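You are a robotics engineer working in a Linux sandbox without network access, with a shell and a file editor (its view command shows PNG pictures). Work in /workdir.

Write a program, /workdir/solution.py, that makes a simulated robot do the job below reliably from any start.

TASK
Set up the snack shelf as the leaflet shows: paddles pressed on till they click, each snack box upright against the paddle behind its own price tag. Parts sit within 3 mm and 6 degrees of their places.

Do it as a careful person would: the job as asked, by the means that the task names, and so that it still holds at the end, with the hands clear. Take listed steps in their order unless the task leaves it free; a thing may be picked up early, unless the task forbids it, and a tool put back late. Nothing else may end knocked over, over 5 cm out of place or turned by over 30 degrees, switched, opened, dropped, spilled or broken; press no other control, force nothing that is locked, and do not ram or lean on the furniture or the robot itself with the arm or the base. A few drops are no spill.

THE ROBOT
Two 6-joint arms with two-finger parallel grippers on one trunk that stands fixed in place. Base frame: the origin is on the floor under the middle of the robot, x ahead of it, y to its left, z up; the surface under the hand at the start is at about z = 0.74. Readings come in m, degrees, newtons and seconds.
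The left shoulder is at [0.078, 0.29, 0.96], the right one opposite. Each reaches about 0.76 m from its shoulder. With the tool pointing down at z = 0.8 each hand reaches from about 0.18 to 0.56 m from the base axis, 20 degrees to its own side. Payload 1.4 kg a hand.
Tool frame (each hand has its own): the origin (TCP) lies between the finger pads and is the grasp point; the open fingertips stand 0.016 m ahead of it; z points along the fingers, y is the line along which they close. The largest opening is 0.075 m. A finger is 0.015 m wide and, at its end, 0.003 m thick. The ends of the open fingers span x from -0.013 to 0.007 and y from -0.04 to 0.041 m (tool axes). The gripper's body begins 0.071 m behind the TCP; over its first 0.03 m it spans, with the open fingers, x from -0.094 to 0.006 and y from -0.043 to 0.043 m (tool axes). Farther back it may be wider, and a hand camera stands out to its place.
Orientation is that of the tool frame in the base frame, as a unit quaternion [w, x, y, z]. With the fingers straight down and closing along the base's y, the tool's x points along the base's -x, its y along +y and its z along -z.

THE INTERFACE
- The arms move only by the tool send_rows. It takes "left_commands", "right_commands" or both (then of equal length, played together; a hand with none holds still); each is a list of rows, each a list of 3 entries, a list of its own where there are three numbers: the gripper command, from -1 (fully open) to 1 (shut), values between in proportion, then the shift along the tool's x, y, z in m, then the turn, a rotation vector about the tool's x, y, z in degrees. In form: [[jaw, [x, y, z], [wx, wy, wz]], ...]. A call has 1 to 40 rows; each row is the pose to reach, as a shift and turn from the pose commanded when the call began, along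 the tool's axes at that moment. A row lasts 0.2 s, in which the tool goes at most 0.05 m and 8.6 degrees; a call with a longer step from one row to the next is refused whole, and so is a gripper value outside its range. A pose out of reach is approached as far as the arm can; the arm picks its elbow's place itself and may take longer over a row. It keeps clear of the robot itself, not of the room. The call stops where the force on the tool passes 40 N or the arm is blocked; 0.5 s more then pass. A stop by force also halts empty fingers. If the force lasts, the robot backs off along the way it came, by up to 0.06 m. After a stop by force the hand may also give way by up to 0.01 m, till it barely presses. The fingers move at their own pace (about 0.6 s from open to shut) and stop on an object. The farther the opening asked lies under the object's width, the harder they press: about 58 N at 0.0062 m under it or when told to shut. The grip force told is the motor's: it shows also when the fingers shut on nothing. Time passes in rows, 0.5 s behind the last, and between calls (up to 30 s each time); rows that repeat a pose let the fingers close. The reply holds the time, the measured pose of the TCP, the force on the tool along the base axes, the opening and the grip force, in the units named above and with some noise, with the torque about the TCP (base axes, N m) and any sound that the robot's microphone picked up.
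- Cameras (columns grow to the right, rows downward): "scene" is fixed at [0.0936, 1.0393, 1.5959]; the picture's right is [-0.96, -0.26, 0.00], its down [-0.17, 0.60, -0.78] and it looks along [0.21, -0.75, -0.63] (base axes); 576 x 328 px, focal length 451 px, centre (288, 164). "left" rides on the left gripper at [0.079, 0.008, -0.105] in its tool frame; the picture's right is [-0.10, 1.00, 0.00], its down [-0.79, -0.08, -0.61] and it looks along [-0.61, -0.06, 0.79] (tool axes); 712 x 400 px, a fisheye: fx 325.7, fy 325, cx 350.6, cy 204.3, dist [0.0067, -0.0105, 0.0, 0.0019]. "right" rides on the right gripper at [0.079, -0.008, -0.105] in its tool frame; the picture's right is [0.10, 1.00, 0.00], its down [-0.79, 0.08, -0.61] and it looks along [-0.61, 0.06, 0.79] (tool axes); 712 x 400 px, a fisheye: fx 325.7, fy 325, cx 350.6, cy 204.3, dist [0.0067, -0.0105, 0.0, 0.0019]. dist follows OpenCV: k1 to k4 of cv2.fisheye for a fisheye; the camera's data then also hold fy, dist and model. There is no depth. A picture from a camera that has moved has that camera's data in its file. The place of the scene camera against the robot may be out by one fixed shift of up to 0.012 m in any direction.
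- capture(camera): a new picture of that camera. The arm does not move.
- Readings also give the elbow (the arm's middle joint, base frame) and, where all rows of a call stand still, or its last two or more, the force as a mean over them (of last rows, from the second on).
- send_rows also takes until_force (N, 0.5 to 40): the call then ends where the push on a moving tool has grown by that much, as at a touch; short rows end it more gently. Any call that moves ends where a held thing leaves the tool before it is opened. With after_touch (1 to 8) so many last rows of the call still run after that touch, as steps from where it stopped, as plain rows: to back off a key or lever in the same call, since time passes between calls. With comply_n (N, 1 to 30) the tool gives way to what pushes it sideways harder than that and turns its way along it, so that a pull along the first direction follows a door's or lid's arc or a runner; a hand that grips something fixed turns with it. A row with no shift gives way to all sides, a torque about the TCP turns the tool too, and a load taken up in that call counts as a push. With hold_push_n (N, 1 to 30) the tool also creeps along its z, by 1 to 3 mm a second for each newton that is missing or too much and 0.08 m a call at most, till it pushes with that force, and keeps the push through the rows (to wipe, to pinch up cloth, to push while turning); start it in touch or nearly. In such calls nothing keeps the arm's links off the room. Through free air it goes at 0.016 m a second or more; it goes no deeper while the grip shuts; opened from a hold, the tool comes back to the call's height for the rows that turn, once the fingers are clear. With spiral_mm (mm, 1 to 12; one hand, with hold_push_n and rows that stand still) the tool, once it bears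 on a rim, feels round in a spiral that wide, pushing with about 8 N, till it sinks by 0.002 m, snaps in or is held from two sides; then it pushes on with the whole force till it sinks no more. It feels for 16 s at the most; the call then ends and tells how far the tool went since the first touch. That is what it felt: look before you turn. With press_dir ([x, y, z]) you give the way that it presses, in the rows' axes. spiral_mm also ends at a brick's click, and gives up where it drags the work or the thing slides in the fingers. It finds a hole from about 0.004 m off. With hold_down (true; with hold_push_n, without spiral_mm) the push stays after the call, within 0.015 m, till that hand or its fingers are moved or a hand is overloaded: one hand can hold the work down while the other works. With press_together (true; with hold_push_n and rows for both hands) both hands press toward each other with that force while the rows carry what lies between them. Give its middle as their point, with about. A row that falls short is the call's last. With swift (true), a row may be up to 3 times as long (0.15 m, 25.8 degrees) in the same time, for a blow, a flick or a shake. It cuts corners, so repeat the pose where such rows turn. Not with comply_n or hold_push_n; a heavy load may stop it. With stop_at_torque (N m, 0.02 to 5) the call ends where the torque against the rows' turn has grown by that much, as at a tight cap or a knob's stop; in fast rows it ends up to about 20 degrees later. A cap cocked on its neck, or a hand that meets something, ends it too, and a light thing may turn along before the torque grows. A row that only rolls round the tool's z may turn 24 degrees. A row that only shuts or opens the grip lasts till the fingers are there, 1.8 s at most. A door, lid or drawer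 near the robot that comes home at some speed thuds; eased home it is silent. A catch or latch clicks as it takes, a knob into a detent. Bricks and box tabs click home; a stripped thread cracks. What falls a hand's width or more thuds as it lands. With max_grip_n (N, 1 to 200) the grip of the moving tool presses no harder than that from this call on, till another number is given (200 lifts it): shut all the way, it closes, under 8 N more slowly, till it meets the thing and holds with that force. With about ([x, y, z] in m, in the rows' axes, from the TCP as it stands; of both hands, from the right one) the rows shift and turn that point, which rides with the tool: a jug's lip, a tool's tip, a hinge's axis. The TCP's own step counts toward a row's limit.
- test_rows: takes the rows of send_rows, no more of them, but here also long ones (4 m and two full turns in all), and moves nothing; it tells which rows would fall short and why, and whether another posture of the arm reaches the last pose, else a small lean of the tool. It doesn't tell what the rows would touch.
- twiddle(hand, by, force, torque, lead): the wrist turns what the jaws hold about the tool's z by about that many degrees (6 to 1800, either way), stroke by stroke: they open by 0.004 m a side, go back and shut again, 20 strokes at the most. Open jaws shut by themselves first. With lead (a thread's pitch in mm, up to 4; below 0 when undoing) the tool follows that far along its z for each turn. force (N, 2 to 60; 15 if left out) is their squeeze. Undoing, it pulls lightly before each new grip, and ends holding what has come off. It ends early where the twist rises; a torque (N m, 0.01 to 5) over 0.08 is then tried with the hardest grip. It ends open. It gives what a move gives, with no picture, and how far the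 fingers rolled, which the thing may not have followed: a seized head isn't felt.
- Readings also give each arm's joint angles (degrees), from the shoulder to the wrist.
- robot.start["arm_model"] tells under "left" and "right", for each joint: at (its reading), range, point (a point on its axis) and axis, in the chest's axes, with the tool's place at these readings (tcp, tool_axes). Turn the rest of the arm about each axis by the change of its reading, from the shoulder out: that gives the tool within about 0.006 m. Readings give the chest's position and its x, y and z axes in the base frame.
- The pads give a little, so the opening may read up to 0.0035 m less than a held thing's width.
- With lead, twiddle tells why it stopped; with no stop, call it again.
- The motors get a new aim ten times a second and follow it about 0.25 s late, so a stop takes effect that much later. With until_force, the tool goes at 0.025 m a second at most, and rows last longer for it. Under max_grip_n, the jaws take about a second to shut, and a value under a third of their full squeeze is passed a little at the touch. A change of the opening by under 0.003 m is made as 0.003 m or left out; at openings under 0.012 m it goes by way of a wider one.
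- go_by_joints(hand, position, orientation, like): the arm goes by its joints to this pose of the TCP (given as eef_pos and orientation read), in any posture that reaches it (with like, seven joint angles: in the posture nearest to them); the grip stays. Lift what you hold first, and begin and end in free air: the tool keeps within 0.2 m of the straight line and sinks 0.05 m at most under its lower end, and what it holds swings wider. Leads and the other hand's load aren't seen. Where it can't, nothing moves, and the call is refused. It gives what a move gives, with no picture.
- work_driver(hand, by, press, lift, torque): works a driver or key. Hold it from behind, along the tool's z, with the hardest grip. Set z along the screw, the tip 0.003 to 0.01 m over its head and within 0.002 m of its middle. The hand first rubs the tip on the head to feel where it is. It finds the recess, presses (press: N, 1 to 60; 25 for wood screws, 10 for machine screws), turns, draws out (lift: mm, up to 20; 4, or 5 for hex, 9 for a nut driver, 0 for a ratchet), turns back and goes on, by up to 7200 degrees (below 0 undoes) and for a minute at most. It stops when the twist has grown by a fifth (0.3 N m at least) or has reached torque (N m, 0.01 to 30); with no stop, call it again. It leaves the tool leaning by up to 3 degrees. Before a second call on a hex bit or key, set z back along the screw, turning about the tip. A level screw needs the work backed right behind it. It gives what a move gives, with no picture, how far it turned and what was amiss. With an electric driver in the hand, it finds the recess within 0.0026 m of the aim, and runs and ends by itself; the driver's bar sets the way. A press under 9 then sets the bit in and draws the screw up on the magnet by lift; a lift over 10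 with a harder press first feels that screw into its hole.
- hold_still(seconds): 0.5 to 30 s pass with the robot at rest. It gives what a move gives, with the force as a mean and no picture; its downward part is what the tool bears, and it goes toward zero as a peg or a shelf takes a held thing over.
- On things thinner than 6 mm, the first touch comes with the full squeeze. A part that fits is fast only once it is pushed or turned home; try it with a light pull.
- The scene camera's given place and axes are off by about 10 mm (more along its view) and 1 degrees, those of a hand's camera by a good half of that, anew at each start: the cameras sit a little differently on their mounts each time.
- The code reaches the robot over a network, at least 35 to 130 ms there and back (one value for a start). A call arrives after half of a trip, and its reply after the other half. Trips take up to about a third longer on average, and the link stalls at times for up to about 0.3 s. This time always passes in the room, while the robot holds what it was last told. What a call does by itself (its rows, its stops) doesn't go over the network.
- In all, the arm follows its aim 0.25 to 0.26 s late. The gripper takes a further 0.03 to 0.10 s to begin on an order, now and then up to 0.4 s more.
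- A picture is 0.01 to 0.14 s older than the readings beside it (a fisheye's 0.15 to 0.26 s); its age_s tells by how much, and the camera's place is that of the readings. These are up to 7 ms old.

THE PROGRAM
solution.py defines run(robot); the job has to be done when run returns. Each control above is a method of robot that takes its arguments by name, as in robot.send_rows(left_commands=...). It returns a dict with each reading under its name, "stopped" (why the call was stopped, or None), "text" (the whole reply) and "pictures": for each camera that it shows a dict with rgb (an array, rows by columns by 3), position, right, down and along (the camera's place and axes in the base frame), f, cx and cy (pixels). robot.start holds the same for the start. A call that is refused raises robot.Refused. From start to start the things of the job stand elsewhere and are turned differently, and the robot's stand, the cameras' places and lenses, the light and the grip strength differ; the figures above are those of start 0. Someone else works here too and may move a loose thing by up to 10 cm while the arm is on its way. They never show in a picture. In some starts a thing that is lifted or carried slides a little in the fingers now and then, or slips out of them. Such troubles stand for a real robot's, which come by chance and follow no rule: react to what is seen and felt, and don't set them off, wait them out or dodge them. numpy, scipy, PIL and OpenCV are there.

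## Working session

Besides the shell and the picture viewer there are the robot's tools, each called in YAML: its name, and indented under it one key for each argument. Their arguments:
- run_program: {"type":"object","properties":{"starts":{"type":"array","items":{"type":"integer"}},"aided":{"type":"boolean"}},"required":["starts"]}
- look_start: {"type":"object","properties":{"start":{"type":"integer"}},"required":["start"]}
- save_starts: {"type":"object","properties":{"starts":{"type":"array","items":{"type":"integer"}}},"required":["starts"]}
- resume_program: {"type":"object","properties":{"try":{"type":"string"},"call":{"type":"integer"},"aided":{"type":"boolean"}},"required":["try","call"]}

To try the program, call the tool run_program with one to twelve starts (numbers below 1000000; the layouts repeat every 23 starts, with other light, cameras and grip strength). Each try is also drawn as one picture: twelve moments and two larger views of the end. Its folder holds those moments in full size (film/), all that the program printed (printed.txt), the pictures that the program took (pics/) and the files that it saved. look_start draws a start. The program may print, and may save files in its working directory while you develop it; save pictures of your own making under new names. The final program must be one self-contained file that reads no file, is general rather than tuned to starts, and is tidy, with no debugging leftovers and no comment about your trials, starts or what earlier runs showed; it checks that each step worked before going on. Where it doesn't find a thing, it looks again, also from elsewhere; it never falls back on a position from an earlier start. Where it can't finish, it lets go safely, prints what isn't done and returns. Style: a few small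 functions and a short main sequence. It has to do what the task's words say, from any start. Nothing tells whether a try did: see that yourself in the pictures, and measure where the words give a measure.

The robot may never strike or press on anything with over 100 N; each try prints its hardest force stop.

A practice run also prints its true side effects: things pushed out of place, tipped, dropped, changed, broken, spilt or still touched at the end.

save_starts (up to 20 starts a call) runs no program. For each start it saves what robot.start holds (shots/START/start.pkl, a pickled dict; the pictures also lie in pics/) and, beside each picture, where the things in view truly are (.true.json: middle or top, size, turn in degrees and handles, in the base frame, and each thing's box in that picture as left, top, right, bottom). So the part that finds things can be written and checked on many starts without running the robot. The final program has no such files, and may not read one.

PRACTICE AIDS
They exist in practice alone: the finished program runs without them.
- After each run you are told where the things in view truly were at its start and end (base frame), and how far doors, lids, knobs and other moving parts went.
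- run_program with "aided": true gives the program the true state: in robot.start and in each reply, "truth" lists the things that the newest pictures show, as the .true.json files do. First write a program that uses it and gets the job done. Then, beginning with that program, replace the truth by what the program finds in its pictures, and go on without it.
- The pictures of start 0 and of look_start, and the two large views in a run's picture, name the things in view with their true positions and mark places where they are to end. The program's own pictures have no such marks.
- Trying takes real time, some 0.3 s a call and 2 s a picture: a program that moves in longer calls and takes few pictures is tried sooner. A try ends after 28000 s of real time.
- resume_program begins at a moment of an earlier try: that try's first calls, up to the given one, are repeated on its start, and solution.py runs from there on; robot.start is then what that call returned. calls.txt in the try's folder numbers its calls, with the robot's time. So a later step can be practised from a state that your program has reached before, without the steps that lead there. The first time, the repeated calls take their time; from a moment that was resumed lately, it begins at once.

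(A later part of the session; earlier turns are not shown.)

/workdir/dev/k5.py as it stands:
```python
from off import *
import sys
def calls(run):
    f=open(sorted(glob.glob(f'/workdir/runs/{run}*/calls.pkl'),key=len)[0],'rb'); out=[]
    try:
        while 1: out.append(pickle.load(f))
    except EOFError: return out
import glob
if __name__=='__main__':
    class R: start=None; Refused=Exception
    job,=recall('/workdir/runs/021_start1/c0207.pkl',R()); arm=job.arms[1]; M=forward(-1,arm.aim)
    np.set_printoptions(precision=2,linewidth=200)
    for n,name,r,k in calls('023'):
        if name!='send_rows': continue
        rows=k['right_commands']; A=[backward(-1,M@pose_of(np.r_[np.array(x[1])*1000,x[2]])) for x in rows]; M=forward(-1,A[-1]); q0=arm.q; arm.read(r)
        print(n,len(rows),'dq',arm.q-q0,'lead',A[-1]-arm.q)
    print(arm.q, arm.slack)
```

```bash
cd /workdir; ./sm 036 | sed 's/<[0-9]* miss [^>]*>//g' | cut -c1-1500; dev/py ev.py 036
```

```text
036_start46 | 44:trL42h 53>s | 63:trL42h 71>s | 82:trR42h 91> <92 stopped in row 1 (right hand): the held thing left the tool; the > !!95:MISSING track LOOK95 | 113:trR42hh 123>s | 136:trL42h 145>s | 156:trL42h 164>s 
    | 178:paR54h 187>s* | 206:paR54h 214>s* | 230:paR24(22) !!232:MISSING paddle LOOK232 | 252:paR24(22)hhh 264>s | 274:paR33h 282> 284>s !!294:MISSING paddle LOOK294 -paddle -paddle LOOK346 -paddle LOOK388 -paddle LOOK430 -paddle UNDONE1 end473
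036_start47 | 44:trL42hh 55>s | 69:trL42hh 79>s | 92:trL42hhh 104>s | 114:trL42h 122>s 
    | 136:paR4hhh 149>s | 160:paL54h 169>s* | 186:paR54hh 197>s* | 213:paR54h 221>s* 
    | 239:diR3hh 249>sss | 286:diR3hh 296>s 
    | 316:yTR50h 324>s | 338:rTR50hh 348>s | 360:gTR50hh 370>s 
    | 386:gBR66hhh 398>sss | 430:rBL66h 439>ss | 461:yBL66h 469>s | 487:rBL66hhh 499>ss 
    end525
036_start49 | 44:trL42h 53>s | 66:trL42hh 76>s | 87:trR42h 96>s | 107:trL9(17)h 116>s | 128:trR42h 137>s 
    | 153:paR54h 161>s* | 175:paR54h 183>s* | 198:paR54h 206>s* 
    | 225:diR3h 233>s | 249:diR3h 257>s 
    | 275:yTR50h 283>s | 295:rTR50h 303>s | 318:gTR50h 326>s 
    | 341:rBL66h 350>s | 364:yBL66h 372>ss | 397:gBR66h 406>ss 
    end433
036_start51  | 44:trL42h 53>s | 63:trR42hhhh 78>s | 89:trL42h 98>s | 108:trR42hh 119>s | 131:trL9(16)hhh 144>s | 154:trR42h 163>s 
    | 179:paR54hh 189>s* | 203:paR54hh 213>ss* | 236:paR54hh 246>s | 257:paR54h 265>s* 
    | 283:diR3h 291>s | 306:diR3h 314>s 
    | 332:yTR4h 340>s | 354:rTR50h 362>ss | 385:gTR50h 393>s 
    | 410:yBL66h 419>s | 433:rBL66h 441>ss | 465:gBR66h 474>ss | 499:gBR36hh 509>s 
    end525
036_start52 | 44:trR42h 52>s | 63:trL42hh 74>s | 86:trL42hhh 98>s  
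    | 112:paR54h 121>s* | 137:paR54h 145>s* | 159:paR54h 167>s <179 stopped in row 12 (right hand): the arm was blocked; the commande> <182 stopped in row 11 (right hand): the arm was blocked; the commande>s <199 stopped in row 10 (right hand): the arm was blocked; the commande>s <213 stopped in row 12 (right hand): the arm was blocked; the commande> <216 stopped in row 11 (right hand): the arm was blocked; the commande>s <231 stopped in row 12 (right hand): the arm was blocked; the commande> <234 stopped in row 10 (right hand): the arm was blocked; the commande> 237>s <248 stopped in row 13 (right hand): the arm was blocked; the commande> <251 stopped in row 11 (right hand): the arm was blocked; the commande>s <267 stopped in row 10 (right hand): the arm was blocked; the commande>s <280 stopped in row 13 (right hand): the arm was blocked; the commande> <283 stopped in row 11 (right hand): the arm was blocked; the commande>s <299 stopped in row 11 (right hand): the arm was blocked; the commande> 302>s <314 stopped in row 11 (right hand): the arm was blocked; the commande>s <333 stopped in row 11 (right hand): the arm was blocked; the commande>s <347 stopped in row 11 (right hand): the arm was blocked; the commande>s <363 stopped in row 11 (right hand): the arm was blocked; the commande> 366>s | 376:paR54h 384>s* 
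    | 405:diR3h 413>s | 427:diR3h 435>s 
    | 453:yTR50hh 463>s | 475:gTR50h 483>s | 496:rTR50h 504>s 
    | 521:rBL66h 530>sss | 562:gBR66hh 573>s | 588:yBL66hh 599>s 
    end615
036_start53 | 44:trL42h 53>s | 64:trL42h 72>s | 82:trL42hhh 94>s | 104:trL42hh 114>s | 124:trL42 hhh 136>s | 146:trL42h 154>s 
    | 170:paR54hh 181>s | 191:paL54h 200>s* | 213:paR33(20)h 222>s | 232:paR33hh 242>s | 252:paL54h 261>s* | 276:paR33(22) !!279:MISSING paddle LOOK279 | 295:paR33(22)hh 305>s | 316:paL33 hh 327>s | 338:paL54h 346>s* 
    | 363:diL3hh 373>s | 386:diR3hh 397>s 
    | 417:yTR4(16)h 425>s | 437:rTR50hh 447>s | 459:gTR50h 467>s 
    | 484:rBL66hh 495>ss | 519:gBR66hh 530>s | 545:yBL66hh 556>s 
    end573
036_start61  | 44:trR42h 52>s | 63:trL42hh 74>s | 88:trL42h 96>s 
    | 114:paR54h 123>s* | 136:paR33(22)h 144>s | 154:paR54hhhh 168>s* | 183:paL33(12)hh 194>s | 204:paL54h 212>ss* 
    | 240:diR3h 249>s | 263:diR3hh 273>s 
    | 293:yTR50hhh 305>s | 317:rTR50h 325>s | 337:gTR50hh 347>ss 
    | 374:rBL66h 383>s | 396:gBR66h 405>s | 417:yBL66hh 428>ss | 454:yBL66h 462>s 
    end480
036_start46 14 landiv(127.2 27.2 -8.5 5 0) landiv(171.3 30.9 -8.5 5 0) yeltag(330.9 -64.3 -14.0 -16 0) yelbox(-317.9 -159.1 -26.5 16 0) redtag(220.5 -133.1 -14.0 -16 0) redbox(-367.0 -30.3 -26.5 -18 0) gretag(139.7 -99.2 -14.0 -16 0) grebox(305.6 -96.7 -26.5 27 0) puspad(188.6 -270.8 -29.5 87 50)
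036_start47 14 yelbox(-0.0 0.0 -0.5 -1 0) redbox(-0.0 0.1 -0.5 -1 0) grebox(-0.0 0.2 -0.5 -1 0)
036_start49 14 yelbox(-0.7 0.1 -0.5 1 0) redbox(-0.5 0.4 -0.5 0 0) grebox(-0.2 -0.4 -0.5 -1 0)
036_start51 14 yelbox(-0.3 -1.1 -0.5 0 0) redbox(-1.3 0.2 -0.5 1 0) grebox(0.5 0.0 -0.5 0 0)
036_start52 14 yelbox(-0.6 -0.3 -0.5 0 0) redbox(0.4 -0.3 -0.5 0 0) grebox(0.4 -0.2 -0.5 0 0)
036_start53 14 yelbox(0.6 -0.3 -0.5 1 0) redbox(-1.0 -0.6 -0.5 1 0) grebox(1.4 0.4 -0.5 1 0)
036_start61 13 yelbox(-0.4 0.4 -0.5 0 0) redbox(0.7 -0.7 -0.5 0 0) grebox(-0.1 -0.6 -0.5 0 0)
```

```bash
cd /workdir; wc src/*; cat src/h_job.py src/i_run.py
```

```text
      0       0       0 src/__pycache__
    131     786    5036 src/a_geo.py
    160    1297    8940 src/b_shape.py
    194    1497   12050 src/c_see.py
    210    1191   10206 src/d_world.py
    139     993    8096 src/e_find.py
    221    1418   11976 src/f_arm.py
    138     992    8358 src/g_plan.py
    388    2421   20710 src/h_job.py
     16      55     465 src/i_run.py
   1597   10650   85837 total


# ---------------------------------------------------------------- handling the parts

STOCK = {SHELF: 1, LEAFLET: 1, **dict.fromkeys(BOXES, 1), TRACK: 3, BLOCK: 1, **dict.fromkeys(TAGS, 1), DIVIDER: 2, RACK: 1, PADDLE: 3}
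# Tool poses from which the left hand looks over its half of the table: x, y, z, heading, lean. The right mirrors them.
PARKED = (230, 450, 235, 0, 0)
VIEWS = [(265, 470, 220, 0, 0), (265, 260, 220, 0, 0), (290, 50, 220, -10, 0), (400, 20, 225, -10, 10), (490, 70, 240, -15, 22),
         (420, 240, 220, -50, 8), (390, 270, 220, 10, 6), (510, 280, 240, 0, 20), (490, 480, 240, 10, 20), (390, 500, 220, 10, 6)]
RUB = [(1.5, -2), (-2.5, -1), (3, 0), (-3, 1), (1, 2)]
SLIP = np.array([1, .03, 1, .05, 1.5, .05])  # how a thing can shift between the finger pads


def view_pose(arm, view):
    x, y, z, heading, lean = view
    return tool_at((x, y * arm.side, z), heading * arm.side, lean)


def onto_tongue(way):
    """A paddle's way onto its tongue: it is drawn over the tongue's top till its socket drops on."""
    return move(z=46), move(0, -2.5 * way, 22.5), [[
        (move(0, -2.5 * way, 16.5), (0, 0, 0)), (move(0, 3 * way, 16.5), (0, .6 * way, -1.6)), (move(z=2), (0, 0, -1))]]


def along_wall():
    """A divider's way into its guides: nose down, into the back guide first, and down along the back wall."""
    def at(y, height, push=(0, 0, 0), dip=3):
        return move(0, 84 + y, height) @ turn(0, dip) @ move(0, -84), push

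    return at(-13, 80)[0], at(-3, 46)[0], [[at(-1, 37), at(0, 34, (0, .2, -1.2))], [at(1.5, 28, (0, .8, 0)), at(1.5, 22, (0, .8, -1.2))],
                                           [at(1.5, 10, (0, .7, -1)), at(1, 0, (0, .3, -1.5), 0)]]


def corner_first(side, face):
    """A tag's way into its slot: tipped so that one corner enters, over to the slot's wall and to its end, and down."""
    def at(x, y, height, push=(0, 0, 0), tilt=5, lean=6):
        return (move(x * side, y * face, height) @ turn(1, tilt * side) @ turn(0, -lean * face) @ move(-25 * side, -2 * face),
                np.multiply(push, (side, face, 1)))

    return at(21, -1, 40)[0], at(21, 0, 18)[0], [[
        at(21, 0, 11), at(21, 1, 10, (0, .2, -.6)), at(21, 3, 8, (0, 1.1, -.7)), at(26, 2.5, 7.5, (1.7, .4, -.7)),
        at(26, 2.5, 3, (1.2, .3, -1), 3, 2), at(25.6, 2.3, 0, (.3, .1, -1.4), 1, 0)]]


def against_paddle():
    """A box's way: leaning forward, down in front of its paddle, back till its foot presses against it, and onto the track."""
    def at(y, height, push=(0, 0, 0), lean=4.5):
        return move(0, 18 + y, height) @ turn(0, lean) @ move(0, -18), push

    return at(-22, 72)[0], at(-9, 13)[0], [[at(-3, 9), at(1.5, 7, (0, .7, 0)), at(1.5, 3, (0, .7, -1)), at(1.5, 0, (0, .6, -1.8), 3.5)]]


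class Job:
    def __init__(self, robot):
        self.world = World()
        self.arms = [Arm(robot, self.world, name) for name in SIDE]
        self.stock = {kind: [Thing(self.world, kind) for _ in range(count)] for kind, count in STOCK.items()}
        self.shelf, self.random = self.stock[SHELF][0], np.random.default_rng(0)
        self.failures, self.shunned, self.trims, self.baffled = [], [], {}, 0

    # -------------------------------------------- looking

    def park(self, but=None):
        for arm in self.arms:
            if arm is not but and norm(step_of(inv(view_pose(arm, PARKED)) @ arm.pose())) > 40:
                arm.travel(view_pose(arm, PARKED))

    def look_from(self, arm, views):
        self.park(arm)
        pictures = []
        for view in views:
            tool = arm.poses_at(arm.joints_along(view_pose(arm, view)))
            if Obstacles(solids_round(arm, arm.held)).clearance(tool[None], arm.balls())[0] > 5:
                arm.travel(tool)
                pictures.append(arm.look())
        return pictures

    def survey(self):
        """Calibrates the arms and cameras on the shelf, and finds all things."""
        world, sets = self.world, []
        for arm in self.arms:
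            arm.resume()
        for arm in self.arms:
            sets.append(self.look_from(arm, VIEWS))
            calibrate_camera(world, sets[-1])
        for _ in range(3):
            pictures = sets[0] + sets[1]
            for picture in pictures:
                picture.forget()
            if any(find(world, [self.shelf], some, 2) for some in sets):
                break
            sets = [self.look_from(arm, self.other_views()) for arm in self.arms]
        else:
            return
        left = Chart(pictures).best_pictures(self.shelf)
        for least in .85, .75, .6:
            left = [picture for picture in left if picture.arm.drift(30) or not world.measure(picture, self.shelf, least, 4).good]
        if not self.take_stock(pictures):
            self.look_again()

    def other_views(self):
        return VIEWS + self.random.uniform(-1, 1, (len(VIEWS), 5)) * [25, 50, 10, 20, 6] + [10, 0, -10, 0, 6]

    def take_stock(self, pictures):
        """Looks for what is missing; tells whether all is found."""
        for effort in 1, 3:
            for things in self.stock.values():
                missing = [thing for thing in things if not thing.known]
                if missing:
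                    find(self.world, missing, pictures, effort)
        show_stock(self, pictures)
        return all(thing.known for things in self.stock.values() for thing in things if thing.kind not in HOLDERS)

    def look_again(self, near=None):
        """Looks from other places, first round the point near, and drops and finds anew what has moved."""
        log('LOOK AGAIN', near)
        for reach in [330] * (near is not None) + [np.inf]:
            views, pictures = self.other_views(), []
            for arm in self.arms:
                some = [view for view in views if near is None or norm([view[0] + 60 - near[0], view[1] * arm.side - near[1]]) < reach]
                pictures += self.look_from(arm, some) if some else []
            chart = Chart(pictures)
            for thing in self.world.things:
                if thing.bearer is None:
                    thing.loosen(ON_TABLE)
                    thing.known = confirm(self.world, thing, chart, 2, 1) > .45
            self.recover(chart, .62)
            if self.take_stock(pictures):
                return
        self.recover(chart, .4)

    def recover(self, chart, enough):
        """Takes back the parts that were missed on the shelf, if they are there after all."""
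        for thing in itertools.chain(*self.stock.values()):
            if not thing.known and thing.bearer in self.world.things:
                thing.loosen(ON_TABLE * 2)
                thing.known = confirm(self.world, thing, chart, 2, 1) > enough

    def spot(self, picture, thing):
        """Measures a thing that may have shifted a little; tells whether the picture agrees with it."""
        world, held = self.world, thing.bearer in self.arms
        free, borne = SLIP if held else ON_TABLE, thing.bearer in world.things
        thing.loosen(free * (.05 if borne else .3))
        fit = world.fit(picture, thing)
        for enough, wider in (.85, 4), (.65, 10):
            if fit.share() < enough and not thing.latched:
                state = world.state()
                thing.loosen(free * wider + (.1 if held else .5))
                wide = world.fit(picture, thing, 3)
                gain = wide.support * wide.amount - fit.support * fit.amount
                if wide.share() > max(fit.share(), .65) and gain > 4 + 10 * borne + .06 * fit.amount + wide.surprise ** 2:
                    log('WIDE', thing.kind.name, fit.share(), wide.share(), gain, wide.surprise, step_of(inv(fit.pose) @ wide.pose))
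                    fit = wide
                else:
                    world.restore(state)
        if fit.share() > .55 and fit.amount and fit.surprise < 6:
            world.learn(picture, thing, fit)
        note(picture, thing, fit)
        return fit.share() > .5 or thing.latched

    def watch(self, arm, *targets):
        """Takes a picture and refines the estimates by it; the first target has to be in its place. Returns those that are."""
        arm.check_grip()
        picture, tool = arm.look(True), arm.pose()[:3, 3]
        others = [thing for thing in self.world.things if thing not in (*targets, arm.held) and thing.kind not in (LEAFLET, *HOLDERS)]
        near = sorted(others, key=lambda thing: norm(thing.pose()[:3, 3] - tool) - 150 * (thing is self.shelf))[:7]
        for thing in sorted(near, key=lambda thing: -self.world.fit(picture, thing).amount)[:4]:
            note(picture, thing, self.world.measure(picture, thing, .75, 1))  # KEEP
        found = [thing for thing in dict.fromkeys([*targets, arm.held]) if thing and self.spot(picture, thing)]
        compare(arm, targets)
        if targets and targets[0] not in found:
            raise Missing(targets[0])
        return found

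    def inspect(self, goals):
        """Looks at the whole shelf from two sides, and measures the parts in these places against it."""
        parts = [part for goal in goals for part in self.stock[goal.kind] if goal.holds(part)]
        middle, found = self.shelf.pose()[:3, 3], []
        arm = min(self.arms, key=lambda arm: norm(arm.pose()[:3, 3] - middle))
        self.park(arm)
        for part in parts:
            part.loosen(ON_TABLE * .1 + (part.kind in BOXES) * ON_TABLE * 1.2)
        for aside in 60, -60:
            point = carry(self.shelf.pose(), np.array([[aside, -20, 40]]))[0]
            out = point[:2] - [60, 300 * arm.side]
            arm.travel(tool_at(point, np.degrees(np.arctan2(out[1], out[0])) / 2, 22 * ramp(norm(out), 420, 650)) @ move(44, 0, -190))
            found += self.watch(arm, self.shelf, *parts)
            log('INSPECT', *[goal.offset(part)[:3] for goal, part in zip(goals, parts)])
        for part in parts:
            if part not in found:
                raise Missing(part)

    # -------------------------------------------- handling

    def take(self, arm, part, grip):
        """Grips the part and lifts it; tells whether it is in the hand."""
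        kind = part.kind

        def tool(height):
            return move(z=height) @ part.pose() @ kind.grips[grip]

        depth = carry(part.pose(), part.shape.corners)[..., 2].max() - tool(0)[2, 3] + 16
        self.park(arm)
        arm.opening, arm.squeeze, expected = kind.openings[grip], 200, part.pose()
        arm.travel(tool(depth + 35))
        self.watch(arm, part)
        for _ in range(4):
            if norm((part.pose() - expected)[:3, 3]) > 25:
                raise Missing(part)
            if not arm.settle(tool(depth + 5), tool(0)):
                return False
            self.watch(arm, part)
            off = step_of(inv(tool(depth + 5)) @ arm.pose())
            log('hover miss', off)
            if abs(off[1]) < 1.5 and norm(off) < 4:
                break
        arm.slide([tool(0)], 8)
        off = step_of(inv(arm.pose()) @ tool(0))
        if norm(off) < 9:
            arm.set_fingers(0, kind.force)
        log('grip', off, arm.gap, arm.reply[arm.name + '_gripper_force'])
        if not -4.5 < arm.gap - kind.widths[grip] < 2.5:
            arm.set_fingers(kind.openings[grip])
            arm.lift(depth + 35)
            return False
        arm.held, arm.grasp, arm.clicked, part.planned = part, arm.gap, False, kind.grips[grip]
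        height = 25 if part.bearer is None else 60
        part.put(arm, pose_of(off * [1, 0, 1, 0, 1, 0]) @ inv(kind.grips[grip]), SLIP * 1.5 + .45)
        arm.lift(height, 5)
        self.watch(arm)
        return True

    def take_aim(self, arm, place, shift, onward, within):
        """Brings the held part to this shift of its place, unless it is there already; tells whether it is near."""
        for _ in range(3):
            if norm(place.miss(arm.held, shift)[:2]) > within:
                if not arm.settle(arm.bringing(place.pose(shift)), arm.bringing(place.pose(onward))):
                    return False
                log('above', step_of(inv(place.pose(shift)) @ arm.held.pose()))
        return norm(place.miss(arm.held, shift)[:2]) < within + 4

    def sink(self, arm, place, leg, leeway):
        """Takes the held part along a leg of its way, rubbing it to and fro if it sticks; tells whether it got down."""
        end = leg[-1][0]
        for rubs in 0, 1:
            if not arm.guide([place.pose(shift) for shift, _ in leg], [place.frame()[:3, :3] @ push for _, push in leg]):
                return False
            height = place.miss(arm.held, end)[2]
            log('sunk', rubs, step_of(inv(place.frame()) @ arm.held.pose() @ inv(place.turn)), height)
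            if height < leeway:
                return True
            leg = [(move(x, y, height) @ end, (.5 * np.sign(x), 0, -1.3)) for x, y in RUB] + leg[-1:]
        return False

    def lower(self, arm, place):
        """Brings the held part down into its place; tells whether it got there."""
        part, targets = arm.held, [] if place.bearer is None else [self.shelf, place.bearer]
        rooms = [arm.room_at(arm.bringing(place.pose(low))) for _, low, _ in place.ways]
        ways = [place.ways[i] for i in np.argsort(rooms)[::-1] if rooms[i] >= min(max(rooms), 5)]
        if part.slip() > 6:
            part.planned = inv(part.local)
        self.park(arm)
        offset = trim = self.trims.get((arm, part), 0) * place.free
        for (high, low, legs), seek in zip(ways * 4, (.5, -.5, 1, 0)):
            low, legs = pose_of(offset) @ low, [[(pose_of(offset) @ shift, push) for shift, push in leg] for leg in legs]
            arm.travel(arm.bringing(place.pose(high)))
            self.watch(arm, *targets)
            if part.slip() > 10 or not self.take_aim(arm, place, high, low, 5):
                return False
            if high[2, 3] - low[2, 3] > 50:
                arm.slide([arm.bringing(place.pose(move(z=(high - low)[2, 3] * .45) @ low))])
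            arm.settle(arm.bringing(place.pose(low)), arm.bringing(place.pose(legs[0][0][0])))
            self.watch(arm, *targets)
            down = (part.slip() < 10 and self.take_aim(arm, place, low, legs[0][0][0], 6 if place.bearer is None else 1.6)
                    and all(self.sink(arm, place, leg, place.leeway[2] if leg is legs[-1] else 2.5) for leg in legs))
            self.watch(arm, *targets)
            log('  seen', place.offset(part), place.miss(part))
            if down and (place.miss(part, pose_of(trim))[:2] < place.leeway[:2]).all():
                catch = part.kind is PADDLE and place.bearer is not None
                part.latched = catch and (arm.clicked or any(arm.press(force) for force in (14, 19, 24, 29, 34)))
                if part.latched or not catch:
                    return True
            if place.free.any():
                offset = offset - .55 * place.free * (place.offset(part) - trim).clip(-5, 5)
            else:
                offset = self.random.uniform(-1, 1, 6) * [1.6, 1, 0, 0, 0, .5] + [0, seek * (place.leeway[1] - 4), 0, 0, 0, 0]
            arm.lift(max(high[2, 3] - place.offset(part)[2], 3), 8)
            if part.slip() > 10:
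                return False
        return False

    def let_go(self, arm, place):
        """Releases the part and looks at it; how far it is from where it seemed in the hand trims the next try."""
        part, arm.held, seemed = arm.held, None, place.offset(arm.held)
        part.put(place.bearer, place.local @ pose_of(seemed * place.free) @ place.turn, place.free * 1.2 + .35)
        arm.relax()
        arm.set_fingers(min(75, arm.gap + 12))
        arm.lift(carry(part.pose(), part.shape.corners)[..., 2].max() - arm.pose()[2, 3] + 35, 8)
        self.watch(arm, part)
        if place.bearer is not None:
            self.trims[arm, part] = (seemed - place.offset(part)).clip(-4, 4) * [.8, 0, 0, 0, 0, 0]
        log('released', place.offset(part))

    def empty_hands(self):
        """Lays what a hand still holds on a free spot of the table, just as it hangs."""
        for arm in [arm for arm in self.arms if arm.held]:
            part, tool, balls = arm.held, arm.pose(), arm.balls()
            tools = SPOTS @ move(*-tool[:2, 3], 1 - (carry(tool, balls[:, :3])[:, 2] - balls[:, 3]).min()) @ tool
            tools = tools[np.argsort(-arm.room_at(tools))[:400:4]]
            tool = tools[Obstacles(solids_round(arm, part)).clearance(move(z=40) @ tools, balls).round().argmax()]
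            part.known = False
            with contextlib.suppress(Missing):
                arm.travel(move(z=40) @ tool)
                arm.slide([tool], 6)
            arm.held = None
            arm.set_fingers(min(75, arm.gap + 20))
            arm.lift(110, 8)

    # -------------------------------------------- the steps

    def empty(self, goals):
        return [goal for goal in goals if not any(goal.holds(part) for part in self.stock[goal.kind])]

    def plan(self, goal, goals):
        """The cheapest next move toward the goal: cost, arm, grip, place and part."""
        spare = [part for part in self.stock[goal.kind] if part.located() and (part.passing or not any(other.holds(part) for other in goals))]
        in_the_way = [part for part in spare if norm((part.pose() - goal.pose())[:3, 3]) < 40]
        spare = ([part for part in spare if part.bearer in self.arms] or in_the_way or spare) * goal.bearer.located()
        slots = [other for other in goals if other is not goal
                 and all(norm((part.pose() - other.pose())[:3, 3]) > 10 for part in self.world.things)]
        stops = slots if goal.kind in (DIVIDER, *TAGS) else None
        plans = [(*Planner(self.arms, part, self.failures, self.shunned).plan(goal, stops), part) for part in spare]
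        return min(plans, key=lambda plan: plan[0], default=[np.inf])

    def advance(self, goal, goals):
        """Makes one move toward the goal."""
        cost, *plan = self.plan(goal, goals)
        if cost == np.inf:
            log('NO PLAN', goal.kind.name)
            self.baffled += 1
            self.empty_hands()
            return self.look_again()
        arm, grip, place, part = plan
        log('PLAN', part.kind.name, round(cost, 1), arm.name, arm.held is None and part.kind.widths[grip], 'to', place.pose()[:3, 3])
        if not arm.held:
            if not self.take(arm, part, grip):
                self.failures.append((arm, part, part.kind.grips[grip]))
        elif self.lower(arm, place):
            part.passing = place.local is not goal.local
            self.let_go(arm, place)
        elif place.bearer is None and part.slip() < 10:
            self.shunned.append(place.local[:2, 3])
        else:
            self.failures.append((arm, part, inv(part.local)))

    def fill(self, goals):
        """Does one step of the leaflet, the hardest place first, and checks it; returns the places that are still empty."""
        goal = None
        for _ in range(15 * len(goals)):
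            checkpoint(self)
            try:
                empty = self.empty(goals)
                if empty:
                    if goal not in empty:
                        held = [arm.held.kind for arm in self.arms if arm.held]  # DEV
                        empty = [goal for goal in empty if goal.kind in held] or empty  # DEV
                        goal = max(empty, key=lambda goal: np.nan_to_num(self.plan(goal, goals)[0], posinf=0))
                    self.advance(goal, goals)
                if not self.empty(goals):
                    self.inspect(goals)
            except Missing as missing:
                thing = missing.args[0]
                log('MISSING', thing.kind.name)
                near, thing.known = thing.pose()[:2, 3], False
                self.look_again(near)
            if not self.empty(goals) or self.baffled > 2:
                break
        log('STEP DONE', len(self.empty(goals)), time.process_time())
        return self.empty(goals)

    def steps(self):
        """The places of each step of the leaflet."""
        tipped = [corner_first(side, face) for side in (-1, 1) for face in (-1, 1)]
        return [[Place(TRACK, self.shelf, move(x, 5, 12.5), [straight_down(8, 4, -15)], FAST, (6, 8, 4.5)) for x in LANES],
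                [Place(PADDLE, track, move(0, 61.3, 13.5), [onto_tongue(-1), onto_tongue(1)]) for track in self.stock[TRACK]],
                [Place(DIVIDER, self.shelf, move(x, 5, 12.5), [along_wall()], FAST, (5, 13, 8)) for x in GUIDES],
                [Place(kind, self.shelf, move(x, -87, 18), tipped) for kind, x in zip(TAGS, LANES)],
                [Place(kind, self.shelf, move(x, 35.3, 26), [against_paddle()], ACROSS, (1.7, 8, 4.5)) for kind, x in zip(BOXES, LANES)]]


def run(robot):
    job = Job(robot)
    steps = job.steps()
    try:
        job.survey()
        for goals in steps:
            if job.fill(goals):
                break
    except robot.Refused as refusal:
        print('The robot refused a call:', refusal)
    job.empty_hands()
    job.park()
    undone = [goal.kind.name for goals in steps for goal in job.empty(goals)]
    print('Not in place: ' + ', '.join(undone) if undone else 'The shelf is set up.')wc: src/__pycache__: Is a directory
```

```bash
cd /workdir; cat src/g_plan.py
```

```text
# ---------------------------------------------------------------- choosing grips

REGRIP = 7
FAST, ACROSS = np.zeros(6), np.array([1, 0, 0, 0, 0, 1])
SPOTS = flat(*grid(range(240, 561, 40), range(-400, 401, 40), range(0, 360, 30)).T)


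def straight_down(depth, touch=0, start=0):
    """A way into a place, as shifts of it: one to travel to, one to take aim from, and legs of (shift, push in N)."""
    return move(0, start, depth + 30), move(z=depth + 6), [[(move(z=touch), (0, 0, 0)), (UPRIGHT, (0, 0, -1.4))]]


class Place:
    """Where a part may be put: a spot on a bearer and the ways into it.

    Free are the components of its pose that nothing there sets; leeway is how far off it may seem when it is in.
    """

    def __init__(self, kind, bearer, local, ways, free=FAST, leeway=(5, 5, 4.5), turn=UPRIGHT):
        self.kind, self.bearer, self.local, self.ways, self.free, self.leeway, self.turn = kind, bearer, local, ways, free, leeway, turn

    def frame(self):
        return self.local if self.bearer is None else self.bearer.pose() @ self.local

    def pose(self, shift=UPRIGHT):
        return self.frame() @ shift @ self.turn

    def turned(self):
        """The same place for each way round that the part may be."""
        return [Place(self.kind, self.bearer, self.local, self.ways, self.free, self.leeway, self.turn @ way) for way in self.kind.turns]

    def offset(self, part):
        return step_of(inv(self.frame()) @ part.pose() @ inv(self.turn))

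    def miss(self, part, shift=UPRIGHT):
        """How far the part's lower corners are from where this shift has them: across, along and above."""
        corners = carry(shift @ self.turn, part.shape.corners.reshape(-1, 3))
        low = corners[corners[:, 2] < corners[:, 2].min() + 10]
        off = carry(inv(self.frame()) @ part.pose() @ inv(shift @ self.turn), low) - low
        return np.r_[abs(off[:, :2]).max(0), off[:, 2].max()]

    def holds(self, part):
        """Whether the part sits here as it should."""
        middle = move(*part.shape.points.mean(0))
        off = step_of(inv(self.pose() @ middle) @ part.pose() @ part.kind.turns @ middle)
        near = (norm(off[:, :3] / ([2.1, 2.5, 3.3] if self.free.any() else 3.3), axis=1) < 1) & (norm(off[:, 3:], axis=1) < 5)
        return part.known and part.bearer is self.bearer and (part.latched if part.kind is PADDLE else near.any())


class Planner:
    """Weighs all grips of both arms on a part, and the stops on the way at which it could be gripped anew."""

    def __init__(self, arms, part, failures, shunned):
        kind, self.arms, self.part, self.holder = part.kind, arms, part, part.bearer if part.bearer in arms else None
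        self.grips, self.widths, self.openings, self.costs = kind.grips, kind.widths, kind.openings, kind.costs
        self.tilts = [76] * len(kind.grips) + [110] * bool(self.holder)
        if self.holder:
            like = norm(step_of(part.local @ kind.grips), axis=1).argmin()
            self.grips = np.r_[self.grips, [part.planned if part.slip() < 6 else inv(part.local)]]
            self.widths, self.openings, self.costs = [np.r_[each, each[like]] for each in (self.widths, self.openings, self.costs)]
        self.shunned = np.reshape(shunned, (-1, 2))
        self.solids = {arm: solids_round(arm, part) for arm in arms}
        self.blame = {arm: sum(5 * (norm(step_of(inv(grip) @ self.grips), axis=1) < 25) for *who, grip in failures if who == [arm, part])
                      for arm in arms}

    def reach_costs(self, arm, poses, wanted=True, high=None):
        tools = poses[:, None] @ self.grips
        raised = move(z=45) @ tools if high is None else high[None, None] @ self.grips
        tilt = np.degrees(np.arccos(np.clip(-tools[..., 2, 2], -1, 1)))
        costs, some = np.full(tilt.shape, np.inf), (tilt < self.tilts) & wanted
        spare, above = arm.room_at(tools[some]), arm.room_at(raised[some])
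        costs[some] = np.where((spare > 2) & (above > -1.5), 4 * ramp(spare, 12, 2) ** 2 + 4 * ramp(above, 10, -3) ** 2, np.inf)
        return costs + (tilt / 45) ** 2 + self.costs + self.blame[arm] + ramp(poses[:, 1, 3:] * arm.side, 0, -300)

    def crowd_costs(self, arm, pose, solids, wanted, spare=100):
        """What it costs to come near the part itself and, opened by spare only, near the solids."""
        costs, clear = np.full(len(self.grips), np.inf), np.inf
        if wanted.any():
            for some, openings in ([(pose, self.part.shape.boxes)], self.openings), (solids, np.minimum(self.openings, self.widths + spare)):
                if some:
                    balls = {opening: hand_balls(arm.side, opening) for opening in set(openings[wanted])}
                    hands = np.array([balls[opening] for opening in openings[wanted]])
                    clear = np.minimum(clear, Obstacles(some).clearance(pose @ self.grips[wanted], hands))
            costs[wanted] = np.where(clear > .5, 8 * ramp(clear, 6, .5) ** 2, np.inf)
        return costs

    def grip_costs(self, pose, spare=100, high=None):
        """The cost of each grip of one arm and then of the other, with the part at this pose."""
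        reach = [self.reach_costs(arm, pose[None], True, high)[0] for arm in self.arms]
        return np.concatenate([costs + self.crowd_costs(arm, pose, self.solids[arm], costs < np.inf, spare)
                               for arm, costs in zip(self.arms, reach)])

    @staticmethod
    def by_way_of(stops, ends):
        """The least cost from each grip and from each stop to an end."""
        for _ in range(3):
            from_stop = (stops + ends).min(1) + REGRIP
            ends = np.minimum(ends, (stops + from_stop[:, None]).min(0))
        return ends, from_stop

    def table_stops(self, starts, ends):
        """The free spots on the table that promise most, and the least cost from each grip to an end by way of any."""
        places, costs, obstacles = [], [], Obstacles(self.part.world.solids(np.eye(4), self.part))
        for rest, _ in self.part.kind.rests[:2]:
            outline = carry(rest, self.part.shape.points[::10]) * [1, 1, 0]
            alone = self.crowd_costs(self.arms[0], rest, [], np.ones(len(self.grips), bool))
            for spots in [SPOTS[k::12] for k in range(12 // len(self.part.kind.turns))]:
                free = spots[(obstacles.distance(carry(spots, outline)).min((1, 2)) > 22)
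                             & (norm(spots[:, None, :2, 3] - self.shunned, axis=-1) > 50).all(1)]
                costs.append(np.hstack([self.reach_costs(arm, free @ rest, alone < np.inf) + alone for arm in self.arms]))
                places += [(spot, rest) for spot in free]
        costs = np.concatenate(costs)
        ends, onward = self.by_way_of(costs, ends)
        through = (costs + starts).min(1) + onward
        chosen = np.argsort(through)[np.unique(np.geomspace(1, max(1, np.isfinite(through).sum()), 40).astype(int)) - 1]
        return [Place(self.part.kind, None, places[i][0], [straight_down(0)], ON_TABLE, (12, 12, 9), places[i][1]) for i in chosen], ends

    def plan(self, goal, stops=None):
        """The whole cost, and arm, grip and place for the next move."""
        if self.holder:
            starts = np.full(2 * len(self.grips), np.inf)
            starts[(self.arms.index(self.holder) + 1) * len(self.grips) - 1] = 0
        else:
            starts = self.grip_costs(self.part.pose())
        places = goal.turned()
        costs = 1.5 * np.array([self.grip_costs(place.pose(), 3, place.pose(goal.ways[0][0])) for place in places])
        ends, direct = costs.min(0), (starts + costs.min(0)).min()
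        if direct > REGRIP + 4 + starts.min() + ends.min() or direct == np.inf:
            if stops is None:
                stops, ends = self.table_stops(starts, ends)
            stops = [way for stop in stops for way in stop.turned()]
            if stops:
                at_stops = np.array([self.grip_costs(stop.pose(), 100, stop.pose(stop.ways[0][0])) + 4 * (stop.bearer is not None) for stop in stops])
                costs, places = np.r_[costs, at_stops + self.by_way_of(at_stops, ends)[1][:, None]], places + stops
        place, choice = np.unravel_index((costs + starts).argmin(), costs.shape)
        return (costs + starts).min(), self.arms[choice // len(self.grips)], choice % len(self.grips), places[place]
```

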